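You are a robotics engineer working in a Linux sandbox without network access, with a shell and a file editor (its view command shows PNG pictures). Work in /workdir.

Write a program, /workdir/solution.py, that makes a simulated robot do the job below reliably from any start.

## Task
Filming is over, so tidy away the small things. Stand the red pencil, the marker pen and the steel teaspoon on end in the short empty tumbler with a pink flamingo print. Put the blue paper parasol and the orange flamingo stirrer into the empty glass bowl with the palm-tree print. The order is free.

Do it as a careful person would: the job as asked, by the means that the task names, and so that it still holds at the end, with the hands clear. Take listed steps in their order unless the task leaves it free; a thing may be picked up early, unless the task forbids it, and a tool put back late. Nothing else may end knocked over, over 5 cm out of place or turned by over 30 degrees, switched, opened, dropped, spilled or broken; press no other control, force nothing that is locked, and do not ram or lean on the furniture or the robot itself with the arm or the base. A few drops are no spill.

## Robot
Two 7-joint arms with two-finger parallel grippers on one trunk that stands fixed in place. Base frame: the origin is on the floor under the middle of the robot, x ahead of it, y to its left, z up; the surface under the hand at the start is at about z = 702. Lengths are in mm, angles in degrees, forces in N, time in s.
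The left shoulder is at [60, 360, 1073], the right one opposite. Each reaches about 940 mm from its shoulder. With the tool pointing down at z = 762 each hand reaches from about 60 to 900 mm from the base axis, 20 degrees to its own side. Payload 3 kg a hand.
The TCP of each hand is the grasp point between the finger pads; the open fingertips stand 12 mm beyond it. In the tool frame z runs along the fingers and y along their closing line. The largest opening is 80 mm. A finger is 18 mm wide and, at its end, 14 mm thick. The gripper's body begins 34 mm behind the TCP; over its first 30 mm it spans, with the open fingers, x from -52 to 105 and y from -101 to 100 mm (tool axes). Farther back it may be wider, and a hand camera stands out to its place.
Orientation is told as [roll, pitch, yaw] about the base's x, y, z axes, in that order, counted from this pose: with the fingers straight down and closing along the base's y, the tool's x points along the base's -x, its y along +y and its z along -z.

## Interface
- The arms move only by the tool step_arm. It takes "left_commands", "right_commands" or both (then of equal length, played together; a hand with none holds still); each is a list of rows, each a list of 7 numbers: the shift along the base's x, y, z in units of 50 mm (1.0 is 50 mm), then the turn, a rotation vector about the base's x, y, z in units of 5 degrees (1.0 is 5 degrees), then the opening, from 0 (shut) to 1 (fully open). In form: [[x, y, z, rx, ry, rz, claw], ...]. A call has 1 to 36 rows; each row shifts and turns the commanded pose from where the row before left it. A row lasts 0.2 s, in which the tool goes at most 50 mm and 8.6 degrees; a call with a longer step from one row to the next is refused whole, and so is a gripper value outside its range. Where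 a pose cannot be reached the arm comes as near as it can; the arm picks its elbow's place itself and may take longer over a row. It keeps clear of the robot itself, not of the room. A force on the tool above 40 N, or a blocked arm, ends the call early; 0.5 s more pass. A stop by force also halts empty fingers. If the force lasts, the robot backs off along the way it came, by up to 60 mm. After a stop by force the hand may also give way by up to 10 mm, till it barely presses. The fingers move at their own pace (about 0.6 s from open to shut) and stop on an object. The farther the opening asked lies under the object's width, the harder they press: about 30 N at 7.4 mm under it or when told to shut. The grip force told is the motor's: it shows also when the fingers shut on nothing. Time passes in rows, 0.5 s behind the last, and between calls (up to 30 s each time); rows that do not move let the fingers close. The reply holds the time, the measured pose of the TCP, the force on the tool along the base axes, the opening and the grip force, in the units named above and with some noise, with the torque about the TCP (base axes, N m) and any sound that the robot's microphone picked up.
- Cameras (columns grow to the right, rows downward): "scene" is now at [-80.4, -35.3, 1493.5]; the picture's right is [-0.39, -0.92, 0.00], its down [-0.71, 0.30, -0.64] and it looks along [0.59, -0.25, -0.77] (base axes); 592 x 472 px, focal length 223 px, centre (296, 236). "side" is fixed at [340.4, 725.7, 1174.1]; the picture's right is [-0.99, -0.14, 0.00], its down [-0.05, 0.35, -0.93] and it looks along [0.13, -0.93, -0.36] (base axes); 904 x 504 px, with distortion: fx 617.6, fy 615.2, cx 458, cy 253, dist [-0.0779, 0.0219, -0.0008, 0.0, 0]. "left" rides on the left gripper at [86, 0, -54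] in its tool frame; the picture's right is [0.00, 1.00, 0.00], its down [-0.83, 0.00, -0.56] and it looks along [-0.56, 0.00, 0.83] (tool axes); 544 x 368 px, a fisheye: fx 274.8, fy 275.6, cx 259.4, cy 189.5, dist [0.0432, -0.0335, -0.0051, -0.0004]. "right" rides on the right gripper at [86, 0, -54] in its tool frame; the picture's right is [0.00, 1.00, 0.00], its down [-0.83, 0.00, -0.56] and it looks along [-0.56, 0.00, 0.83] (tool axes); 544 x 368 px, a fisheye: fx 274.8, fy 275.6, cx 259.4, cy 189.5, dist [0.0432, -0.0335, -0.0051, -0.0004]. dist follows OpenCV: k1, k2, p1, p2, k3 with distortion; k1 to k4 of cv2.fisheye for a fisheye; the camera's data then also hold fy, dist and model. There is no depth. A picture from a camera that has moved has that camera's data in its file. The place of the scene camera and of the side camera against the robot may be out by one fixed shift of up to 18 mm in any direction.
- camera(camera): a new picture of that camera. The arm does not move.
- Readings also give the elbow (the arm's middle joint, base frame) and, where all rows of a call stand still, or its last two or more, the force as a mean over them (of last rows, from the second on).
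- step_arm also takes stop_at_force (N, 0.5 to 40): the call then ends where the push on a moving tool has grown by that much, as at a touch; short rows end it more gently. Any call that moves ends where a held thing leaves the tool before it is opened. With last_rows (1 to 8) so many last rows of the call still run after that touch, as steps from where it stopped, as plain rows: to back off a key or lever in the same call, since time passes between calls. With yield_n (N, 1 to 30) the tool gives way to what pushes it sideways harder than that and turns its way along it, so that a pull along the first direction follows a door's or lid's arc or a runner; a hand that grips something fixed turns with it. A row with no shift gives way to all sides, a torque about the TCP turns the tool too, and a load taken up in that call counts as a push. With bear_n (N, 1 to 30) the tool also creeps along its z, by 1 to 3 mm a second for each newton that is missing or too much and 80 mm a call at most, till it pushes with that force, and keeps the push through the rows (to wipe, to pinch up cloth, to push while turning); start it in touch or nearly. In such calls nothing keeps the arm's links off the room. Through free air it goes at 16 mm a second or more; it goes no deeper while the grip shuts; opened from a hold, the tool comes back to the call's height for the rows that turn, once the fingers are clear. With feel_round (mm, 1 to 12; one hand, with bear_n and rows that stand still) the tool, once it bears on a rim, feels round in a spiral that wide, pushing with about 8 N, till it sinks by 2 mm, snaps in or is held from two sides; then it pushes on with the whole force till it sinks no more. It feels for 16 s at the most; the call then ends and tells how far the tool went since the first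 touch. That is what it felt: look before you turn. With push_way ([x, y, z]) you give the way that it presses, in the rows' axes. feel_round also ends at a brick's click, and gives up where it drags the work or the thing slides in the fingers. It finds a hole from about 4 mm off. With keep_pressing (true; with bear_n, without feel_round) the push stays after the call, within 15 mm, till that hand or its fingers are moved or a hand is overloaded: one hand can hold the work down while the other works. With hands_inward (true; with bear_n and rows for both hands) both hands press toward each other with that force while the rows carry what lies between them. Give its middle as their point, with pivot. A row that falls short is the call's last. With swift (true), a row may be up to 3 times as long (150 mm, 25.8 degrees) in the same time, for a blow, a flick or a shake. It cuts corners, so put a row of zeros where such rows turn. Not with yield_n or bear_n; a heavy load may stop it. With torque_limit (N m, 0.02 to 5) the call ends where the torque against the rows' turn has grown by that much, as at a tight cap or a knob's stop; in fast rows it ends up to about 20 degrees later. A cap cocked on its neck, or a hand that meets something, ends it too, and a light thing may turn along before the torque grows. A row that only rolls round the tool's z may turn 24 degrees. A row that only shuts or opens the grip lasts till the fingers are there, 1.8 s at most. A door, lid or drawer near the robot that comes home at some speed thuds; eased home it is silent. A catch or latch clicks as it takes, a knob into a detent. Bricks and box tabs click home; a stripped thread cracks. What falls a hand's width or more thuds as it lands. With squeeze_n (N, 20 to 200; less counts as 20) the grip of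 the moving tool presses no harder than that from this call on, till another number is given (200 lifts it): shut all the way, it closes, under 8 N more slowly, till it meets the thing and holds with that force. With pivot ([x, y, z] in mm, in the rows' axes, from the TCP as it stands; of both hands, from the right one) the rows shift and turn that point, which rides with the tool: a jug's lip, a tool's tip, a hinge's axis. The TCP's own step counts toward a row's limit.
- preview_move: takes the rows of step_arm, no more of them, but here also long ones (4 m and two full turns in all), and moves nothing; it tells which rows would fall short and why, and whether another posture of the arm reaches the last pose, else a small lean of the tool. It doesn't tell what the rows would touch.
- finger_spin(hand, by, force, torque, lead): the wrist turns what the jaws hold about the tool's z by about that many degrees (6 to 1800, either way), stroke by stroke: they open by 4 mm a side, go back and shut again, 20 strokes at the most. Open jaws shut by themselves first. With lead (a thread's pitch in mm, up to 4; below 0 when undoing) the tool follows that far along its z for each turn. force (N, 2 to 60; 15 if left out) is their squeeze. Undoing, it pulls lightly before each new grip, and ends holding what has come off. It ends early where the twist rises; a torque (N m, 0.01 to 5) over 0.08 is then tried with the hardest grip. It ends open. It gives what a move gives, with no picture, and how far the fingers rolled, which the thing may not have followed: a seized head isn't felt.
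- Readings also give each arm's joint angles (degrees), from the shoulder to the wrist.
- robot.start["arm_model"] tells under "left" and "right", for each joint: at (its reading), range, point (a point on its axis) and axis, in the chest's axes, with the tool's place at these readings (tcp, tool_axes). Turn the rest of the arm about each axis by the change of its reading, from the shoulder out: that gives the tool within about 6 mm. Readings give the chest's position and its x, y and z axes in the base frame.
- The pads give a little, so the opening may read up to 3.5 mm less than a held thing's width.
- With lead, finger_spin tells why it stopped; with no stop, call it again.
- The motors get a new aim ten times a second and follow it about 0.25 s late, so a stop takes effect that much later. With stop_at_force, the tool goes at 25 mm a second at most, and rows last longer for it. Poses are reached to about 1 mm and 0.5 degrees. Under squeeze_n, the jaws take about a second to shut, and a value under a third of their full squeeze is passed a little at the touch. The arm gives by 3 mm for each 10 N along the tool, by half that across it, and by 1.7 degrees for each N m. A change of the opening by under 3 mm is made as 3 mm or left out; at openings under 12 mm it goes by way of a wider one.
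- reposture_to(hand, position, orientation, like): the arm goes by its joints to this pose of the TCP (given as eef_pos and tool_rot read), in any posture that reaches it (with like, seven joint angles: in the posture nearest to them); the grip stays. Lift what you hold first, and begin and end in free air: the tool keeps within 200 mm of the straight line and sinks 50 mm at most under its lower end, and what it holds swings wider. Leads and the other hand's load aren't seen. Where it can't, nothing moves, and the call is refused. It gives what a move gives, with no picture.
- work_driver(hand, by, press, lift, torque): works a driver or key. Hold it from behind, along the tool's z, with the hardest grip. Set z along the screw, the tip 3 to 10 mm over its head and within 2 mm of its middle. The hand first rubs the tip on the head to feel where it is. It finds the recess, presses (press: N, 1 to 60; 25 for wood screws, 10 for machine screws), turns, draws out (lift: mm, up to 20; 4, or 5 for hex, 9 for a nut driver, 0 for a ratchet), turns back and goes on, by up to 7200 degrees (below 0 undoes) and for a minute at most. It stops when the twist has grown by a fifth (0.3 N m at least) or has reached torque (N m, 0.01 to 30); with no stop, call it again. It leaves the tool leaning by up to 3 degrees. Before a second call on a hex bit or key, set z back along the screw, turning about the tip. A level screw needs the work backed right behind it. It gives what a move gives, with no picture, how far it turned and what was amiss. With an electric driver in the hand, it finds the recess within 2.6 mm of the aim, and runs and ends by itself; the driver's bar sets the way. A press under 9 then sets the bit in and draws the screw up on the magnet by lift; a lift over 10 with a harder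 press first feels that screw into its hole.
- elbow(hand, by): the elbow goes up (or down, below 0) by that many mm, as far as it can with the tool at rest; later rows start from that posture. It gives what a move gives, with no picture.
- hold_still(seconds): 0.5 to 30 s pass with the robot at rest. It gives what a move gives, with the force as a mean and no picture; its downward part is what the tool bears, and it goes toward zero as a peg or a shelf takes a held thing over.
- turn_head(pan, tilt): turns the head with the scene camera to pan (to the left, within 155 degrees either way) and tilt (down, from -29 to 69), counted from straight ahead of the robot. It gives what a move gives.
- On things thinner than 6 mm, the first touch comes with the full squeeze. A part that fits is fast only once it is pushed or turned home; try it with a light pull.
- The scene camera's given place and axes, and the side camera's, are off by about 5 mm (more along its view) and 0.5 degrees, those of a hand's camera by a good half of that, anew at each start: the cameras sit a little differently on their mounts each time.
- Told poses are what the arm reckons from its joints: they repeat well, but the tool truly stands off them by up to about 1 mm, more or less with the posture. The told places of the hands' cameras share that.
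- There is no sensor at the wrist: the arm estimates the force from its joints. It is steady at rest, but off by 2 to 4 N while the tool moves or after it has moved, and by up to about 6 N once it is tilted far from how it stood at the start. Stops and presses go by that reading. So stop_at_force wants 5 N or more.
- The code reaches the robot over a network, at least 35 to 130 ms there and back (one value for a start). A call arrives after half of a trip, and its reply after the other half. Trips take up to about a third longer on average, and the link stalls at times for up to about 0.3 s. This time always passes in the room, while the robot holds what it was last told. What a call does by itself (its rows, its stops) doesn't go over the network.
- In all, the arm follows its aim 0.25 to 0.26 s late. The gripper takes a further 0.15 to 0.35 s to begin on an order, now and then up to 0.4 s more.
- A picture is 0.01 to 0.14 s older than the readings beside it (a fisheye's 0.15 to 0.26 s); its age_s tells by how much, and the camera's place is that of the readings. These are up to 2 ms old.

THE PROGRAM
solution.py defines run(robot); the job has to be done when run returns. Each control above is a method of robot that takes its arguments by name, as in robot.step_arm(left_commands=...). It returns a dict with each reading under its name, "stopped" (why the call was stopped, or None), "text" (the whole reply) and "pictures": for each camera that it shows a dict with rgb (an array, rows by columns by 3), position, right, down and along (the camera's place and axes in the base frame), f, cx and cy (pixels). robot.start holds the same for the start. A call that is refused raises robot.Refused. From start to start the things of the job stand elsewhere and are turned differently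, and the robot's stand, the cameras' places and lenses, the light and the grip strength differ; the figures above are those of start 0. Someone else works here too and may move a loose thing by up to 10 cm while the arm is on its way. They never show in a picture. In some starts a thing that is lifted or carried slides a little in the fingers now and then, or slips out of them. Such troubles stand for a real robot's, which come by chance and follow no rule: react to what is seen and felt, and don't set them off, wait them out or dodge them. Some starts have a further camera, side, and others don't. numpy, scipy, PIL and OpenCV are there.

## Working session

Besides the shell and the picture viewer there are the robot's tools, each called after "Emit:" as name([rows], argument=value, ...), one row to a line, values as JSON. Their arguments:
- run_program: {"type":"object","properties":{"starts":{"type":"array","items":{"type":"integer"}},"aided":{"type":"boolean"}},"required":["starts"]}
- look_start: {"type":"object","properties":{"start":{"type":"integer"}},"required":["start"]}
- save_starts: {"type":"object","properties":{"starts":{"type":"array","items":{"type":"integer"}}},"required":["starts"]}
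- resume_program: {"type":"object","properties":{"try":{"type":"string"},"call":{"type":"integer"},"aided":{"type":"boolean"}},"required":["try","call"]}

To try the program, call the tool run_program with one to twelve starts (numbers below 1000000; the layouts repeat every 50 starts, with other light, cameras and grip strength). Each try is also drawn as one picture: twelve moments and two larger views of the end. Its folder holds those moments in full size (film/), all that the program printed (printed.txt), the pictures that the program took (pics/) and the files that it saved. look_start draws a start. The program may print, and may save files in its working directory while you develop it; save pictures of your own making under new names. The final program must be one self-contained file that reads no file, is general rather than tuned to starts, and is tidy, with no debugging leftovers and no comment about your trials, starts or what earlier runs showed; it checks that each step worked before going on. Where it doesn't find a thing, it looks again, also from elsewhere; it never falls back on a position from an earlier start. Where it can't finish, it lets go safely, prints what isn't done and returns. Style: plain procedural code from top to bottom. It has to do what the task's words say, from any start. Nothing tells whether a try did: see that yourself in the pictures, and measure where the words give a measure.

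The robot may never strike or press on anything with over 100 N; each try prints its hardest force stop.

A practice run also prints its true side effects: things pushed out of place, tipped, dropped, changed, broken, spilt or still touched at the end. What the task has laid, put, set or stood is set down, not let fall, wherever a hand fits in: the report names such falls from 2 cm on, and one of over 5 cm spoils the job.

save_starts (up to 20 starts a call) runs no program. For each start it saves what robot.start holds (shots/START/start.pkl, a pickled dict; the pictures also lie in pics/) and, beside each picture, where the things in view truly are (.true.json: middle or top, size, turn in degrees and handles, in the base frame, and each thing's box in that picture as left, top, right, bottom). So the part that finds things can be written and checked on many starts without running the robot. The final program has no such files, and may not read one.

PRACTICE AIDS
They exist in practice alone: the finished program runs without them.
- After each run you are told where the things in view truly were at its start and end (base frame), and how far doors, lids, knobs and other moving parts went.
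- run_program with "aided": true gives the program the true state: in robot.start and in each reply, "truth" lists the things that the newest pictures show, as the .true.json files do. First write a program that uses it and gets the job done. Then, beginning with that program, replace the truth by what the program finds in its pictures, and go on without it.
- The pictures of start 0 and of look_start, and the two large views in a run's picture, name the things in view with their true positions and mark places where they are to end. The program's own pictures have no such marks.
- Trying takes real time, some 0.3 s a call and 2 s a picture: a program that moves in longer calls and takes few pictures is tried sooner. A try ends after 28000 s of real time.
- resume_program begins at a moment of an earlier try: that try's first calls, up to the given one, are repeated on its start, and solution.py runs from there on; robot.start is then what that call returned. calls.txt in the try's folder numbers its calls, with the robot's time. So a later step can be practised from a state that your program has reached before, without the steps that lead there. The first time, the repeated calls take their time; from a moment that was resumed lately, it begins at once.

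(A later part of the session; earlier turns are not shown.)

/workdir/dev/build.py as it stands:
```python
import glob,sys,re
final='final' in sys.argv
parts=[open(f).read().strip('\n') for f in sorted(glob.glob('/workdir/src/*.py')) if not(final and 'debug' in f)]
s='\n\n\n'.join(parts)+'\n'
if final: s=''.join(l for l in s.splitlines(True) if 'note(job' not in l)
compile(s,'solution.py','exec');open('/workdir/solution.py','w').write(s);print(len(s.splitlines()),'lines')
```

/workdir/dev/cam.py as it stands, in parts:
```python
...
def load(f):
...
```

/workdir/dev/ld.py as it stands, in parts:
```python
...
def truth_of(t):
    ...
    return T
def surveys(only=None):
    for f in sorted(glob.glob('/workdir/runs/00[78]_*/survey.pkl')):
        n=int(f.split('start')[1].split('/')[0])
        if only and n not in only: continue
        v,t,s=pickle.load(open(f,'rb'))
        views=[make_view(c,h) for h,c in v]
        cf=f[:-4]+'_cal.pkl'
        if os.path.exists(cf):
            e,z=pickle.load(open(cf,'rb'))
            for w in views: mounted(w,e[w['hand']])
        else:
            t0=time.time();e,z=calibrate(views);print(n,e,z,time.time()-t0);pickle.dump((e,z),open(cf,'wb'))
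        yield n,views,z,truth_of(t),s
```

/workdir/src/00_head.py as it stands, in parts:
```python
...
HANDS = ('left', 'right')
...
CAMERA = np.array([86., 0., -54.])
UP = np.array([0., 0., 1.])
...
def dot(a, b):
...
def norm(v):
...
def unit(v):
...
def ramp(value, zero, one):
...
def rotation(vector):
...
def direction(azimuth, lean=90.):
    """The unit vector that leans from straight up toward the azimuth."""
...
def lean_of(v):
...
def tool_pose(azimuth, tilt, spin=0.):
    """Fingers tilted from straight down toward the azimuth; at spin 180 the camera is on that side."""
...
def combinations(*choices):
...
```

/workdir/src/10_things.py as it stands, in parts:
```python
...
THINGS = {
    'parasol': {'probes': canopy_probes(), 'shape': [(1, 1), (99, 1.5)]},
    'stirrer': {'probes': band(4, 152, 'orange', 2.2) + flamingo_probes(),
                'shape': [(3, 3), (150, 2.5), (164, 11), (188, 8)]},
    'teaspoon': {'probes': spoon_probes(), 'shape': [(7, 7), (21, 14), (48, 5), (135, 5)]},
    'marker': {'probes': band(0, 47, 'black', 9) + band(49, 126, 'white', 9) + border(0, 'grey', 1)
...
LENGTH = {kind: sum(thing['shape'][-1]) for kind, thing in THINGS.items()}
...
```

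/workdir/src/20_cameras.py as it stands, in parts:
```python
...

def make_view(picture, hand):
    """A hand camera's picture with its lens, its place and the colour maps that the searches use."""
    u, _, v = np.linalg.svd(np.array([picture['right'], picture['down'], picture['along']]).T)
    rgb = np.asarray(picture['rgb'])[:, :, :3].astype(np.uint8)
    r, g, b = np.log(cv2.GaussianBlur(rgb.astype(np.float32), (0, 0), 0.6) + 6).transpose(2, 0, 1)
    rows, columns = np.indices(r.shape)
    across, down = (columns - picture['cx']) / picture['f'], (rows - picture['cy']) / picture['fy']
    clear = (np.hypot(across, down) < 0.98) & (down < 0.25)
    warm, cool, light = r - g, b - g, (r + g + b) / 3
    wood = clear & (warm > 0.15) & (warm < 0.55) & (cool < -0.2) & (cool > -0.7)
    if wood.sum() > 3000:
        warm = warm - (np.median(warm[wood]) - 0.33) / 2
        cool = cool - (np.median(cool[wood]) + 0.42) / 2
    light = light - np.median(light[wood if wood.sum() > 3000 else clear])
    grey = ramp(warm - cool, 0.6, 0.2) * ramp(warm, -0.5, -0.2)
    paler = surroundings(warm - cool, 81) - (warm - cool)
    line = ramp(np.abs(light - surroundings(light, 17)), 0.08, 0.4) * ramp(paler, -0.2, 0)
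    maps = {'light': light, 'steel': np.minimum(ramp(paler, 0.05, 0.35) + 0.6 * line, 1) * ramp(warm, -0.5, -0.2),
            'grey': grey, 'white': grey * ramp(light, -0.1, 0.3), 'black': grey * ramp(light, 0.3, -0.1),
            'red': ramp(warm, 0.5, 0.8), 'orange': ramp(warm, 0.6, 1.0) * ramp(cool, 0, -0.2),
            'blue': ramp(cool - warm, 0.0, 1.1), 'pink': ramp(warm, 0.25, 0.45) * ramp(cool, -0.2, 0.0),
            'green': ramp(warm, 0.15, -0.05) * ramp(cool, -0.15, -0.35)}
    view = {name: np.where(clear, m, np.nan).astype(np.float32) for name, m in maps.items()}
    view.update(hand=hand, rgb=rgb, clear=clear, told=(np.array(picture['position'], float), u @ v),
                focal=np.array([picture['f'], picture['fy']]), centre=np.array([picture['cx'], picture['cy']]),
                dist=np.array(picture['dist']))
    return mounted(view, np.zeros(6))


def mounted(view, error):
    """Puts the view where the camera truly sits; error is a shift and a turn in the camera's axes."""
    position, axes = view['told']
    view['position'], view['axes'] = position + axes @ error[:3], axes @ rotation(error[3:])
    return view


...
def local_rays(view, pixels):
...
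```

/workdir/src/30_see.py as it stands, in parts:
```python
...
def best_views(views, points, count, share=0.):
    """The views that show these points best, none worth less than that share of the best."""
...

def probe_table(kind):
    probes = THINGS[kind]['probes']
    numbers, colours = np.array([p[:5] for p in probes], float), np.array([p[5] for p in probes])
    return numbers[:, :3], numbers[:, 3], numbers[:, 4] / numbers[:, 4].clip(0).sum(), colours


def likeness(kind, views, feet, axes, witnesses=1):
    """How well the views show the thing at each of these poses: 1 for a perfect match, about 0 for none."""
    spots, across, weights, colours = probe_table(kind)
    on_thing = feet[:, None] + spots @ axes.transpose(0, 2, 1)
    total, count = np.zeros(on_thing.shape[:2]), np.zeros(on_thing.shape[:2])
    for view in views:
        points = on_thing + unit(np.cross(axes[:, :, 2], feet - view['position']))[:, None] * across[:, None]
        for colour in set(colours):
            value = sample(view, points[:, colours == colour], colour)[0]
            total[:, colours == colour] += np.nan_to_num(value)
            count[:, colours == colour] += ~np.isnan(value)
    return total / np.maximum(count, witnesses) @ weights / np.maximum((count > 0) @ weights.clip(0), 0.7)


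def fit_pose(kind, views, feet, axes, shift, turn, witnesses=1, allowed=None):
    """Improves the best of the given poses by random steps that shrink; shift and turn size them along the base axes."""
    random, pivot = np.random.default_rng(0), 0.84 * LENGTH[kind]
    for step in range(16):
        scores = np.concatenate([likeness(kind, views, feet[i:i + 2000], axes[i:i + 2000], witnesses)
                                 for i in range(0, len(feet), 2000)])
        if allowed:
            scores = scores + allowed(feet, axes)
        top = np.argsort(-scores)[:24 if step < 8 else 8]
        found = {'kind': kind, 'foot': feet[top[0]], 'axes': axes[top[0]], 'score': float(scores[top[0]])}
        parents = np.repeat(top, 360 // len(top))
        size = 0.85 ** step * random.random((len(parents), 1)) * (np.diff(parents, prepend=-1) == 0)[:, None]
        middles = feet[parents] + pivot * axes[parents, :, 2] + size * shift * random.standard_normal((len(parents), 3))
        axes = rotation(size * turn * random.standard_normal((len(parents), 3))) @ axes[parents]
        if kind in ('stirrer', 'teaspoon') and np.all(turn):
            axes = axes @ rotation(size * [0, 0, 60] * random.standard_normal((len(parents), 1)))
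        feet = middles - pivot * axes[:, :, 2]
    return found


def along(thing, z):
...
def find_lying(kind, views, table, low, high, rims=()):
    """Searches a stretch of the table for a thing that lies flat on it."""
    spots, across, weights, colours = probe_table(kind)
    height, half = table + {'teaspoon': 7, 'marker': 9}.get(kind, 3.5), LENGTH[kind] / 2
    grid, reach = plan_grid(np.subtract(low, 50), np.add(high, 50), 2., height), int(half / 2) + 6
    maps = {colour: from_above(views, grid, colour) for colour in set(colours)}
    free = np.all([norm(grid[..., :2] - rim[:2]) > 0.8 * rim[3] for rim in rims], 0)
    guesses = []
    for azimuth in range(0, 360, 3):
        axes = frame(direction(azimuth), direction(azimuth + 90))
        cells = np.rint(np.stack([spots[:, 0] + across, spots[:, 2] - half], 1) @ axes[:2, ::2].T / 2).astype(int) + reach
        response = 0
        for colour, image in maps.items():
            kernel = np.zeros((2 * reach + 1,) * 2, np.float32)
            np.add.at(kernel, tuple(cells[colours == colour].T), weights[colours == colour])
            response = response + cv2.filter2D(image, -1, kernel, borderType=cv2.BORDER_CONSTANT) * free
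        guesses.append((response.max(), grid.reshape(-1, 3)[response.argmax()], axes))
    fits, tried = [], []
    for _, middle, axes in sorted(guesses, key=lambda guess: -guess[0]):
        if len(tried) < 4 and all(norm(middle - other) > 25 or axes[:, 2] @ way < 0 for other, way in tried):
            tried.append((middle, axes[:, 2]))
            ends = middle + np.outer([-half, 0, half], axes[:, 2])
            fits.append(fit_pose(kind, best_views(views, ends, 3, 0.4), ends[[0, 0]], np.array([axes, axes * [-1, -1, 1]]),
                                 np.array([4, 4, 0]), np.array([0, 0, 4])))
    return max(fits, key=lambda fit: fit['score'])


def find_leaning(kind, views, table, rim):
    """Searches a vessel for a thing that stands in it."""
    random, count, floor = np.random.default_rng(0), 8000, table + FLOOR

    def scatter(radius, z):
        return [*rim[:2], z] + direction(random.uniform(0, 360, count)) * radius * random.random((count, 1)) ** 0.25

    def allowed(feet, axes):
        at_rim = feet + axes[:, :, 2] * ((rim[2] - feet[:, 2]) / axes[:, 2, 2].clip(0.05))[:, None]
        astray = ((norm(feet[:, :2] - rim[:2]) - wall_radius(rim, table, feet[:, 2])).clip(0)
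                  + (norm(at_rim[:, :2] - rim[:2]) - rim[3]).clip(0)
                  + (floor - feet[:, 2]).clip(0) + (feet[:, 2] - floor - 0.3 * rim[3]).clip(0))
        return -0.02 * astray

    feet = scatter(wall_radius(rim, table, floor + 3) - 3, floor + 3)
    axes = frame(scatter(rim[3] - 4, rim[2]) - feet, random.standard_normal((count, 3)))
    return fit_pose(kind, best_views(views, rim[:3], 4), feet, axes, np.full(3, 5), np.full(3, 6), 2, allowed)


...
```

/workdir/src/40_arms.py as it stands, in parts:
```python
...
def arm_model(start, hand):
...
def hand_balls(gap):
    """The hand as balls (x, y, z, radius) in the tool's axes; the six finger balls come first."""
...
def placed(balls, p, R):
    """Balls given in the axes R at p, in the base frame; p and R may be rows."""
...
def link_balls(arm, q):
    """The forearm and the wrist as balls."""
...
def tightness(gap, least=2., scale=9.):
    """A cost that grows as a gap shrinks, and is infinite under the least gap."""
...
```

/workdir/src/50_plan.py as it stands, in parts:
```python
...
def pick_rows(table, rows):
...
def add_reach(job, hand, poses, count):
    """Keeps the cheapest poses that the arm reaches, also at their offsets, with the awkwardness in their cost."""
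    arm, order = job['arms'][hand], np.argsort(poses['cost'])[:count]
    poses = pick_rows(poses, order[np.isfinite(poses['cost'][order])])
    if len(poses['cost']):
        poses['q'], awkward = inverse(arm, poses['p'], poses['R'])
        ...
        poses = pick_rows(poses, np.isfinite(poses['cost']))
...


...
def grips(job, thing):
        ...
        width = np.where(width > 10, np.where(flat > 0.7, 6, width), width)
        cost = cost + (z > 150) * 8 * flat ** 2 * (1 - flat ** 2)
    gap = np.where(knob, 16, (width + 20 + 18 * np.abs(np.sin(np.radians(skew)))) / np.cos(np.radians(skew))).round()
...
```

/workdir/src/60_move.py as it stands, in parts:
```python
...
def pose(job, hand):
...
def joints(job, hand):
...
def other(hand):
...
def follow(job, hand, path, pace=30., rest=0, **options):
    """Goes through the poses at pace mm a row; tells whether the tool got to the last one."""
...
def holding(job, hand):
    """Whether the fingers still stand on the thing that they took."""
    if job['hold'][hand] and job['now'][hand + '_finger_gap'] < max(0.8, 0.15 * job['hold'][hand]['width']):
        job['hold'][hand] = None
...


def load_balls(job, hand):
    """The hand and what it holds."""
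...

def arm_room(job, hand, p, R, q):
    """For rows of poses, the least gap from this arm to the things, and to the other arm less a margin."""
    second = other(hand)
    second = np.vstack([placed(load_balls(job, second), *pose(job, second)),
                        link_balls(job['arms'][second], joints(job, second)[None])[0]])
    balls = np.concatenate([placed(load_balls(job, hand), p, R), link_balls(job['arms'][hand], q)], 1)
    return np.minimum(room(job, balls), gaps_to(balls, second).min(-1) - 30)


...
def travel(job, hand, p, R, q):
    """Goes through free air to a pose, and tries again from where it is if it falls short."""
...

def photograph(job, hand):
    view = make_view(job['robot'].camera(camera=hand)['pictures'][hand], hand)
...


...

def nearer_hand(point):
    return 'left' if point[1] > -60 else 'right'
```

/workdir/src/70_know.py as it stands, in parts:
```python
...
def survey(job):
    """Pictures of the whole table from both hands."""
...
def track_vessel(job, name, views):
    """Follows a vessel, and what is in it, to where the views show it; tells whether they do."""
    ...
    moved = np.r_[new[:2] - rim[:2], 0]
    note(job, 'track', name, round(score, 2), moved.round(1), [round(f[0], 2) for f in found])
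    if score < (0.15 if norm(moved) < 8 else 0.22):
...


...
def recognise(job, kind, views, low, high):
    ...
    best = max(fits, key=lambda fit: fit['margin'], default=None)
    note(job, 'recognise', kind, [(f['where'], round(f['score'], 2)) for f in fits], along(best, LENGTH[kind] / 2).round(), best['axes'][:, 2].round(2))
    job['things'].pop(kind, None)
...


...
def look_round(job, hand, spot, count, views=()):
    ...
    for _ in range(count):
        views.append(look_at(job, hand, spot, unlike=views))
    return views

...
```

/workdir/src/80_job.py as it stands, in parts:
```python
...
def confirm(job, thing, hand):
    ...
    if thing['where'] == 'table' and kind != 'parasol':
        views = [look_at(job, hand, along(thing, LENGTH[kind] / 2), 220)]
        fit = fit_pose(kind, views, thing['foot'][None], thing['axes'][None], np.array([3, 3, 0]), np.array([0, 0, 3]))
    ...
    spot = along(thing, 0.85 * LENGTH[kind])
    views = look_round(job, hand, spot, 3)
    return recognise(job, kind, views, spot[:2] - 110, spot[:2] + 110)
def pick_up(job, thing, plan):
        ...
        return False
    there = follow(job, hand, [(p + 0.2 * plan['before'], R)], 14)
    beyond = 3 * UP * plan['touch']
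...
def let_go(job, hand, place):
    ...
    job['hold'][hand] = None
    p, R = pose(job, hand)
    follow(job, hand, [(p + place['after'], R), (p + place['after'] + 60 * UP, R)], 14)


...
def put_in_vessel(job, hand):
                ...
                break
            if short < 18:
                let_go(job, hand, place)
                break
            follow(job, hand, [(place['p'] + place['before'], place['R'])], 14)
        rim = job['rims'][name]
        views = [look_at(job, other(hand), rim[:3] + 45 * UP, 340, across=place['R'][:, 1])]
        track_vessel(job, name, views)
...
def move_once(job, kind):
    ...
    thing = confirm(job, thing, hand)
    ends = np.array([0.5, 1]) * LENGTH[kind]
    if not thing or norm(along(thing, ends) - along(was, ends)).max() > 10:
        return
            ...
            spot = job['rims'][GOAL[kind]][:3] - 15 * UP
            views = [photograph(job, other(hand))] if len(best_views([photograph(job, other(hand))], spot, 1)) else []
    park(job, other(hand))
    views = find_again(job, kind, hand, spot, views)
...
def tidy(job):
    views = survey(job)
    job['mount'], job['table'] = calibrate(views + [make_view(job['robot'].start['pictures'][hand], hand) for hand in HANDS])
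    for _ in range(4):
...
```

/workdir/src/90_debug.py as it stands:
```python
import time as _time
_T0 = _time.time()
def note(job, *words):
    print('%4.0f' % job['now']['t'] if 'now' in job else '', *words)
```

View /workdir/start0/pics/000_scene.png

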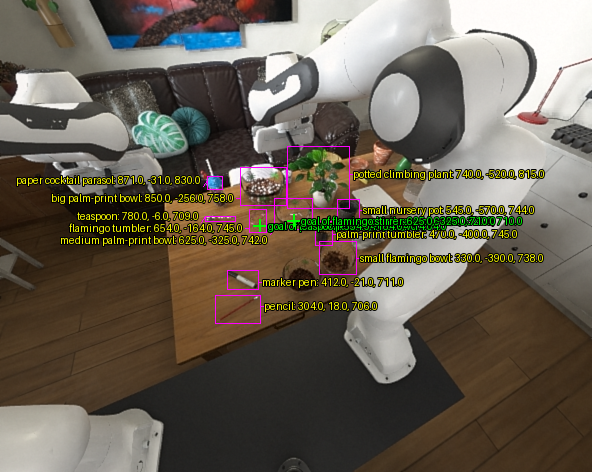

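```bash
cd /workdir && python3 - <<'EOF'
import re
def sub(f,a,b,n=1):
    s=open(f).read(); assert s.count(a)>=1,(f,a); open(f,'w').write(s.replace(a,b,n))
f='src/20_cameras.py'
sub(f,'''def make_view(picture, hand):
    """A hand camera's picture with its lens, its place and the colour maps that the searches use."""
    u, _, v = np.linalg.svd(np.array([picture['right'], picture['down'], picture['along']]).T)
    rgb = np.asarray(picture['rgb'])[:, :, :3].astype(np.uint8)
    r, g, b = np.log(cv2.GaussianBlur(rgb.astype(np.float32), (0, 0), 0.6) + 6).transpose(2, 0, 1)
    rows, columns = np.indices(r.shape)
    across, down = (columns - picture['cx']) / picture['f'], (rows - picture['cy']) / picture['fy']
    clear = (np.hypot(across, down) < 0.98) & (down < 0.25)
    warm, cool''','''def colour_maps(rgb, clear):
    """How much each pixel has of each colour, with the wooden table as the standard for cast and brightness."""
    r, g, b = np.log(cv2.GaussianBlur(rgb.astype(np.float32), (0, 0), 0.6) + 6).transpose(2, 0, 1)
    warm, cool''')
sub(f,'''    view = {name: np.where(clear, m, np.nan).astype(np.float32) for name, m in maps.items()}
    view.update(hand=hand, rgb=rgb, clear=clear, told=(np.array(picture['position'], float), u @ v),
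                focal=np.array([picture['f'], picture['fy']]), centre=np.array([picture['cx'], picture['cy']]),
                dist=np.array(picture['dist']))
    return mounted(view, np.zeros(6))
''','''    return {name: np.where(clear, values, np.nan).astype(np.float32) for name, values in maps.items()}


def hidden(eyes, points, balls):
    """For each eye and each point, whether one of the balls lies on the line of sight."""
    to_balls = balls[:, :3] - eyes[:, None]
    ahead = unit(points - eyes[:, None]) @ to_balls.transpose(0, 2, 1)
    return (ahead > np.sqrt((dot(to_balls, to_balls) - balls[:, 3] ** 2).clip(0))[:, None]).any(-1)


def make_view(picture, hand, mount, robot_balls):
    """A hand camera's picture with its lens, its place and its colour maps, in which the robot is blanked out."""
    u, _, v = np.linalg.svd(np.array([picture['right'], picture['down'], picture['along']]).T)
    view = {'hand': hand, 'rgb': np.asarray(picture['rgb'])[:, :, :3].astype(np.uint8),
            'told': (np.array(picture['position'], float), u @ v), 'dist': np.array(picture['dist']),
            'focal': np.array([picture['f'], picture['fy']]), 'centre': np.array([picture['cx'], picture['cy']])}
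    mounted(view, mount)
    pixels = np.indices(view['rgb'].shape[1::-1]).T
    angles = (pixels - view['centre']) / view['focal']
    ahead = view['position'] + local_rays(view, pixels).reshape(-1, 3) @ view['axes'].T
    covered = hidden(view['position'][None], ahead, robot_balls).reshape(angles.shape[:2])
    view['clear'] = (norm(angles) < 0.98) & (angles[..., 1] < 0.52) & ~covered
    return {**view, **colour_maps(view['rgb'], view['clear'])}
''')
sub(f,'''axes @ rotation(error[3:])
    return view
''','''axes @ rotation(error[3:])
''')
f='src/60_move.py'
sub(f,"max(0.8, 0.15 * job['hold'][hand]['width'])","0.6")
sub(f,'''def arm_room(job, hand, p, R, q):
    """For rows of poses, the least gap from this arm to the things, and to the other arm less a margin."""
    second = other(hand)
    second = np.vstack([placed(load_balls(job, second), *pose(job, second)),
                        link_balls(job['arms'][second], joints(job, second)[None])[0]])
''','''def arm_balls(job, hand, tool_balls):
    """An arm as it stands now, with these balls at its tool."""
    return np.vstack([placed(tool_balls, *pose(job, hand)), link_balls(job['arms'][hand], joints(job, hand)[None])[0]])


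def arm_room(job, hand, p, R, q):
    """For rows of poses, the least gap from this arm to the things, and to the other arm less a margin."""
    second = arm_balls(job, other(hand), load_balls(job, other(hand)))
''')
s=open(f).read()
i=s.index('def photograph');j=s.index('def nearer_hand')
s=s[:i]+'''def in_the_way(job, hand):
    """The other arm, as what a hand's camera can't see through."""
    return arm_balls(job, other(hand), hand_balls(job['now'][other(hand) + '_finger_gap']))


def photograph(job, hand):
    fingers = placed(hand_balls(job['now'][hand + '_finger_gap'])[:6], *pose(job, hand))
    picture = job['robot'].camera(camera=hand)['pictures'][hand]
    return make_view(picture, hand, job['mount'][hand], np.vstack([fingers, in_the_way(job, hand)]))


def look_at(job, hand, points, unlike=(), facing=None):
    """A picture of a row of points: square to the row, from another side than the unlike views, and along facing."""
    azimuth, lean, distance, spin = combinations(range(0, 360, 20), (3, 20, 35, 50, 62), (230, 290, 380), range(0, 360, 60))
    target, back = points.mean(0), direction(azimuth, lean)
    eyes, R = target + back * distance[:, None], tool_pose(azimuth + 180, lean, spin) @ rotation([0, 15, 0])
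    p = eyes - R @ CAMERA
    cost = (distance / 75 + (lean / 60) ** 2 + (lean_of(-R[:, :, 2]) / 60) ** 4 + (norm(p - pose(job, hand)[0]) / 500) ** 2
            + 3 * (back @ unit(points[-1] - points[0])) ** 4 + 8 * hidden(eyes, points, in_the_way(job, hand)).mean(1))
    for view in unlike:
        cost += 5 * ramp(back @ unit(view['position'] - target), 0.7, 0.95)
    if facing is not None:
        cost += 4 * ramp(np.abs(back @ facing), 0.7, 0.1)
    found = add_reach(job, hand, {'p': p, 'R': R, 'cost': cost}, 700)
    if len(found['cost']):
        cost = (found['cost'] + np.abs(found['q'] - joints(job, hand)).max(1) / 120
                + tightness(arm_room(job, hand, found['p'], found['R'], found['q']), 25, 15))
        best = pick_rows(found, cost.argmin())
        note(job, 'look', hand, 'cost %.1f' % cost.min()) if cost.min() > 11 else None
        if np.isfinite(cost.min()):
            travel(job, hand, best['p'], best['R'], best['q'])
    return photograph(job, hand)


'''+s[j:]
open(f,'w').write(s)
f='src/50_plan.py'
sub(f,'''    arm, order = job['arms'][hand], np.argsort(poses['cost'])[:count]
    poses = pick_rows(poses, order[np.isfinite(poses['cost'][order])])
''','''    arm = job['arms'][hand]
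    wrists = poses['p'] - 207 * poses['R'][:, :, 2]
    poses = pick_rows(poses, np.isfinite(poses['cost']) & (norm(wrists - arm['point'][1]) < 800))
    poses = pick_rows(poses, np.argsort(poses['cost'])[:count])
''')
sub(f,"cost = cost + (z > 150) * 8 * flat ** 2 * (1 - flat ** 2)","cost = cost + (z > 150) * 4 * (1 - flat ** 2) ** 2")
EOF
python3 - <<'EOF'
import sys;sys.path.insert(0,'/workdir/dev')
from ld import *
st=pickle.load(open('/workdir/shots/0/start.pkl','rb'))
a=arm_model(st,'left');print(a['point'],a['range'])
EOF
python3 dev/t_p.py 0 1 2 7 9 | grep stir; ls runs/009_start1/pics | head -8; cat dev/cam.py | head -30; python3 -c "
import json;d=json.load(open('/workdir/shots/1/pics/000_left.true.json'));print(d if isinstance(d,dict) else d[:30])" | cut -c1-1500
```

```text
[[  60.07  360.09 1072.8 ]
 [  60.07  360.09 1072.8 ]
 [  48.57  362.79 1388.6 ]
 [ 126.77  336.57 1391.6 ]
 [ 486.24  216.1  1289.1 ]
 [ 486.24  216.1  1289.1 ]
 [ 569.74  188.19 1182.2 ]] [[-164.  164.]
 [ -99.   99.]
 [-164.  164.]
 [   6.  174.]
 [-164.  164.]
 [ -33.  179.]
 [-209.  119.]]
0 stir l bowl 5.8/7.5 z164 t45 f1 sk0 ro-0.20 [ 13  75  23  47  37  16 -57] | tilt 9 az -30 lean 54 laz 150 [  54   62   -1   63   -4   46 -154] 1s
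1 stir l bowl 5.2/7.0 z164 t35 f-1 sk0 ro0.13 [ 4 73 26 49 63 35 80] | tilt 0 az -136 lean 54 laz 90 [ 44  64   0  56   0  60 -46] 1s
2 stir l bowl 5.1/6.7 z164 t35 f1 sk0 ro-0.13 [   4   74   26   49   63   35 -100] | tilt 0 az 160 lean 54 laz 180 [  50   48    0   87    0   45 -130] 1s
7 stir l bowl 4.8/6.4 z164 t35 f1 sk0 ro-0.13 [  -6   67   24   60   67   41 -106] | tilt 0 az 160 lean 54 laz 180 [  49   48    0   86    0   46 -131] 1s
9 stir l bowl 4.9/6.5 z164 t35 f1 sk0 ro-0.13 [  -1   70   25   56   66   37 -104] | tilt 0 az 160 lean 54 laz 180 [  51   56    0   72    0   53 -129] 1s
000_left.json
000_left.png
000_right.json
000_right.png
000_scene.json
000_scene.png
000_side.json
000_side.png
import json,cv2,numpy as np
def load(f):
    c=json.load(open(f[:-4]+'.json'))
    for k in ['position','right','down','along','dist']:
        if k in c:c[k]=np.array(c[k],float)
    c['rgb']=cv2.imread(f)[:,:,::-1].copy();return c
def project(c,P):
    P=np.asarray(P,float);d=P-c['position']
    x,y,z=d@c['right'],d@c['down'],d@c['along']
    if c.get('model')=='fisheye':
        r=np.hypot(x,y)+1e-9;t=np.arctan2(r,z);k=c['dist'];t2=t*t
        s=t*(1+t2*(k[0]+t2*(k[1]+t2*(k[2]+t2*k[3]))))/r
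        return np.stack([c['cx']+c['f']*x*s,c['cy']+c['fy']*y*s],-1)
    x,y=x/z,y/z
    if 'dist' in c:
        k=c['dist'];r2=x*x+y*y;s=1+r2*(k[0]+r2*(k[1]+r2*k[4]))
        x,y=x*s+2*k[2]*x*y+k[3]*(r2+2*x*x),y*s+k[2]*(r2+2*y*y)+2*k[3]*x*y
    return np.stack([c['cx']+c['f']*x,c['cy']+c.get('fy',c['f'])*y],-1)
def ray(c,uv):
    uv=np.asarray(uv,float);x=(uv[...,0]-c['cx'])/c['f'];y=(uv[...,1]-c['cy'])/c.get('fy',c['f'])
    if c.get('model')=='fisheye':
        r=np.hypot(x,y)+1e-9;t=r.copy();k=c['dist']
        for _ in range(12):
            t2=t*t;t=r/(1+t2*(k[0]+t2*(k[1]+t2*(k[2]+t2*k[3]))))
        v=np.stack([x/r*np.sin(t),y/r*np.sin(t),np.cos(t)],-1)
    else:
        if 'dist' in c:
            k=c['dist'];x0,y0=x,y
            for _ in range(10):
                r2=x*x+y*y;s=1+r2*(k[0]+r2*k[1]);x,y=x0/s,y0/s
{'time_s': 0.0, 'things': [{'name': 'pencil', 'centre': [579.0, 120.0, 706.0], 'size': [172.0, 8.0, 8.0], 'yaw': -91.0, 'tilt': 0, 'foot_top_z': [702.0, 710.0], 'box': [86, 61, 199, 83]}, {'name': 'flamingo tumbler', 'centre': [645.0, -84.0, 745.0], 'size': [73.0, 71.0, 85.0], 'yaw': 131.0, 'tilt': 0, 'foot_top_z': [702.0, 787.0], 'box': [-1, 105, 61, 170]}, {'name': 'marker pen', 'centre': [437.0, 36.0, 711.0], 'size': [135.0, 20.0, 18.0], 'yaw': -105.0, 'tilt': 0, 'foot_top_z': [702.0, 720.0], 'box': [29, -47, 132, 25]}, {'name': 'teaspoon', 'centre': [780.0, 99.0, 709.0], 'size': [140.0, 29.0, 14.0], 'yaw': -7.0, 'tilt': 0, 'foot_top_z': [702.0, 716.0], 'handles': [[761.0, 101.0, 709.0]], 'box': [144, 154, 159, 224]}, {'name': 'paper cocktail parasol', 'centre': [871.0, 19.0, 830.0], 'size': [67.0, 67.0, 100.0], 'yaw': -85.0, 'tilt': 28, 'foot_top_z': [770.0, 891.0], 'box': [71, 261, 110, 307]}, {'name': 'medium palm-print bowl', 'centre': [625.0, -275.0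, 742.0], 'size': [170.0, 170.0, 81.0], 'yaw': -85.0, 'tilt': 0, 'foot_top_z': [702.0, 783.0], 'box': [-49, 80, 10, 184]}, {'name': 'flamingo stirrer', 'centre': [888.0, 29.0, 808.0], 'size': [21.0, 6.0, 196.0], 'yaw': -89.0, 'tilt': 16, 'foot_top_z': [711.0, 905.0]}, {'name': 'big palm-print bowl', 'centre': [850.0, -206.0, 758.0], 'size': [227.0, 227.0, 113.0], 'yaw': -90.0, 'tilt': 0, 'foot_top_z': [702.0, 815.0], 'box': [-22, 190, 71, 293]}, {'name': 'palm-print tumbler', 'centre': [470.0, -350.0, 745.0], 'size': [73.0,
```

```bash
cd /workdir && python3 - <<'EOF'
def sub(f,a,b,n=1):
    s=open(f).read(); assert s.count(a)>=1,(f,a); open(f,'w').write(s.replace(a,b,n))
f='src/30_see.py'
sub(f,'''def probe_table(kind):
    probes = THINGS[kind]['probes']
''','''def probe_table(kind, lowest=-10):
    probes = [probe for probe in THINGS[kind]['probes'] if probe[2] > lowest]
''')
sub(f,"def likeness(kind, views, feet, axes, witnesses=1):","def likeness(kind, views, feet, axes, witnesses=1, lowest=-10):")
sub(f,'''    spots, across, weights, colours = probe_table(kind)
    on_thing''','''    spots, across, weights, colours = probe_table(kind, lowest)
    on_thing''')
sub(f,"@ weights.clip(0), 0.7)","@ weights.clip(0), 0.5)")
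sub(f,"witnesses=1, allowed=None):","witnesses=1, allowed=None, lowest=-10):")
sub(f,"axes[i:i + 2000], witnesses)","axes[i:i + 2000], witnesses, lowest)")
sub(f,"best_views(views, ends, 3, 0.4), ends[[0, 0]]","best_views(views, ends, 3, 0.2), ends[[0, 0]]")
sub(f,"np.full(3, 6), 2, allowed)","np.full(3, 6), 2, allowed,\n                    115 if rim[2] > table + 130 else -10)")
f='src/70_know.py'
sub(f,"views.append(look_at(job, hand, spot, unlike=views))","views.append(look_at(job, hand, np.reshape(spot, (-1, 3)), views))")
f='src/80_job.py'
sub(f,"look_at(job, hand, along(thing, LENGTH[kind] / 2), 220)","look_at(job, hand, along(thing, np.linspace(0, LENGTH[kind], 7)))")
sub(f,"views = look_round(job, hand, spot, 3)","views = look_round(job, hand, along(thing, LENGTH[kind] - np.arange(0, 60, 10)), 3)")
sub(f,'''    there = follow(job''','''    fit = fit_pose(kind, [photograph(job, hand)], thing['foot'][None], thing['axes'][None], np.array([1, 1, 0]), np.array([0, 0, 1]))
    note(job, 'pregrip', round(fit['score'], 2), 'of', round(thing['score'], 2), (along(fit, plan['z']) - along(thing, plan['z'])).round(1))
    there = follow(job''')
sub(f,'''            if short < 18:
                let_go''','''            if short < 18:
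                track_vessel(job, name, [photograph(job, other(hand))])
                let_go''')
sub(f,"views = [look_at(job, other(hand), rim[:3] + 45 * UP, 340, across=place['R'][:, 1])]",
"p, R = pose(job, hand)\n        points = np.vstack([p + along(hold, np.linspace(0, LENGTH[kind], 7)) @ R.T, rim[:3], rim[:3], rim[:3] - 40 * UP])\n        views = [look_at(job, other(hand), points[np.argsort(points[:, 2])], facing=R[:, 1])]")
sub(f,"    ends = np.array([0.5, 1]) * LENGTH[kind]\n","    ends = np.array([0.85] if was['where'] == 'glass' else [0, 1]) * LENGTH[kind]\n")
sub(f,"            views = [photograph(job, other(hand))] if len(best_views([photograph(job, other(hand))], spot, 1)) else []\n","")
sub(f,"[make_view(job['robot'].start['pictures'][hand], hand) for hand in HANDS])","first)")
sub(f,"    views = survey(job)\n    job['mount']","    first = [photograph(job, hand) for hand in HANDS]\n    views = survey(job)\n    job['mount']")
open('src/90_debug.py','w').write('''
import copy as _copy, pickle as _pickle
_LOG = []
_N = [0]
def note(job, *words):
    print('%4.0f' % job['now']['t'] if 'now' in job else '', *[w.tolist() if isinstance(w, np.generic) else w for w in words])
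def _snap(job):
    return _copy.deepcopy({k: ({a: b for a, b in v.items() if a not in ('pictures', 'arm_model', 'text')} if k == 'now' else v) for k, v in job.items() if k != 'robot'})
def _ids(x):
    if isinstance(x, dict) and 'rgb' in x: return ('view', x['id'])
    if isinstance(x, (list, tuple)): return [_ids(y) for y in x]
    return _copy.deepcopy(x)
def _logged(name):
    inner = globals()[name]
    def outer(job, *a, **k):
        entry = {'name': name, 'job': _snap(job), 'args': _ids(a), 'kw': _ids(k), 'pic': _N[0]}
        _LOG.append(entry)
        out = inner(job, *a, **k)
        entry['out'] = _ids(out)
        return out
    globals()[name] = outer
class _Robot:
    def __init__(self, robot): self._r = robot
    def __getattr__(self, name): return getattr(self._r, name)
    def camera(self, **k):
        out = self._r.camera(**k)
        _N[0] += 1
        self._truth = out.get('truth')
        _LOG.append({'name': 'truth', 'pic': _N[0], 'truth': out.get('truth')})
        return out
_make_view = make_view
def make_view(picture, hand, mount, balls):
    view = _make_view(picture, hand, mount, balls)
    view['id'] = _N[0]
    if _N[0]: _LOG.append({'name': 'view', 'pic': _N[0], 'hand': hand, 'balls': balls})
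    return view
_run = run
def run(robot):
    for name in ('recognise', 'check_hold', 'track_vessel', 'pick_up', 'confirm', 'map_vessels', 'plan_move', 'let_go'):
        if name in globals(): _logged(name)
    try:
        _run(_Robot(robot))
    finally:
        _pickle.dump(_LOG, open('log.pkl', 'wb'))
''')
f='src/70_know.py'
sub(f,"    note(job, 'track', name, round(score, 2), moved.round(1), [round(f[0], 2) for f in found])","    note(job, 'track', name, round(score, 2), moved.round(1)[:2]) if score < 0.25 or norm(moved) > 4 else None")
sub(f,"note(job, 'recognise', kind, [(f['where'], round(f['score'], 2)) for f in fits],","note(job, 'rec', kind, *['%.3s %.2f' % (f['where'], f['score']) for f in fits],")
f='dev/ld.py'
sub(f,"views=[make_view(c,h) for h,c in v]","views=[make_view(c,h,np.zeros(6),placed(hand_balls(80)[:6],*tool_of(c))) for h,c in v]")
sub(f,"def surveys(","""def tool_of(c):
    A=np.array([c['right'],c['down'],c['along']]).T;B=np.array([[0,1,0],[-.83,0,-.56],[-.56,0,.83]]).T
    R=A@np.linalg.inv(B);return np.array(c['position'])-R@CAMERA,R
import cam
class Run:
    def __init__(s,d):
        s.d=d if os.path.isdir(d) else glob.glob('/workdir/runs/'+d+'*')[0]
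        s.log=pickle.load(open(s.d+'/log.pkl','rb'));s.files=sorted(f for f in glob.glob(s.d+'/pics/*.png') if not os.path.basename(f).startswith('000'))
        s.vs={e['pic']:e for e in s.log if e['name']=='view'};s.truth={e['pic']:truth_of(e['truth'] or []) for e in s.log if e['name']=='truth'}
        s.mount=[e for e in s.log if 'job' in e][-1]['job']['mount'];s.cache={}
    def view(s,i):
        if i not in s.cache:
            e=s.vs[i];s.cache[i]=make_view(cam.load(s.files[i-1]),e['hand'],s.mount[e['hand']],e['balls']);s.cache[i]['id']=i
        return s.cache[i]
    def un(s,x):
        if isinstance(x,tuple) and len(x)==2 and isinstance(x[0],str) and x[0]=='view': return s.view(x[1])
        if isinstance(x,list): return [s.un(y) for y in x]
        return x
    def calls(s,name): return [e for e in s.log if e['name']==name]
    def true(s,kind,pic):
        for i in range(pic,0,-1):
            if NAMES[kind] in s.truth[i]: return s.truth[i][NAMES[kind]]
NAMES={'pencil':'pencil','marker':'marker pen','teaspoon':'teaspoon','parasol':'paper cocktail parasol','stirrer':'flamingo stirrer','tumbler':'flamingo tumbler','bowl':'medium palm-print bowl'}
def surveys(""")
EOF
python3 dev/build.py && cat dev/t_ly.py | head -20 && python3 - <<'EOF'
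import sys;sys.path.insert(0,'/workdir/dev')
from ld import *
for n,views,table,T,s in surveys([0]):
    v=views[0];im=v['rgb'].copy();im[~v['clear']]//=2
    cv2.imwrite('/workdir/view/a.png',im[:,:,::-1])
EOF
```

```text
1344 lines
import sys;sys.path.insert(0,'dev')
from ld import *
for n,views,z,T,s in surveys():
    out=[];t0=time.time()
    for k,name in (('pencil','pencil'),('marker','marker pen'),('teaspoon','teaspoon')):
        f=find_lying(k,views,z,(150,-450),(1040,450));t=T[name]
        e=along(f,LENGTH[k]/2)-t['centre'];d=f['axes'][:,2]
        out.append('%.1f %.1f %.1f %+d|'%(e@d,e@np.cross(UP,d),(azimuth_of(-d)-t['yaw']+180)%360-180,f['axes'][2,1]))
    print(n,*out,round(time.time()-t0,1))
```

View /workdir/view/a.png

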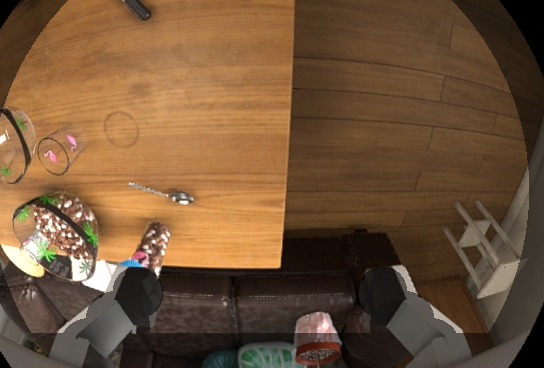

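```bash
cd /workdir && sed -i "s/fingers = placed(hand_balls(job\['now'\]\[hand + '_finger_gap'\])\[:6\], \*pose(job, hand))/fingers = placed(hand_balls(job['now'][hand + '_finger_gap'])[:6] + [0, 0, 0, 3], *pose(job, hand))/" src/60_move.py && grep -n "fingers = placed" src/60_move.py && python3 dev/build.py && python3 dev/t_ly.py
```

```text
132:    fingers = placed(hand_balls(job['now'][hand + '_finger_gap'])[:6] + [0, 0, 0, 3], *pose(job, hand))
1344 lines
21 14.9 -0.3 -179.6 +0| -1.6 -0.7 0.3 +1| 1.4 0.2 -0.1 +0| 18.2
3 10.7 1.0 179.5 +1| -0.6 -1.6 -1.5 +0| -0.4 0.9 1.3 +0| 18.1
0 0.5 -0.1 -0.8 +0| 2.0 -0.8 -1.3 +0| 1.2 -0.0 0.8 +0| 17.3
14 2.0 0.3 -0.1 +0| 1.5 -0.6 0.6 +0| 1.0 0.8 1.0 +0| 18.6
15 0.7 0.7 -0.2 +0| -0.2 -0.3 0.8 +0| -0.9 -0.3 0.6 +0| 19.0
19 -1.3 -0.9 0.7 +0| -1.6 0.1 -0.6 +0| 1.9 0.9 0.7 +0| 19.7
26 -0.4 -0.8 -0.2 +0| 0.9 -0.6 -0.8 +0| 0.5 0.0 0.0 +1| 16.7
28 1.6 0.2 -0.4 +0| -1.4 -1.8 1.2 +0| -0.6 0.1 0.3 +0| 16.8
7 0.7 0.1 0.5 -1| -0.1 -0.7 0.3 +0| -0.2 -0.5 -0.4 +0| 16.9
9 -0.8 -1.7 0.3 +0| 2.7 0.5 -2.0 +0| 762.2 -619.3 -57.7 +1| 17.5
```

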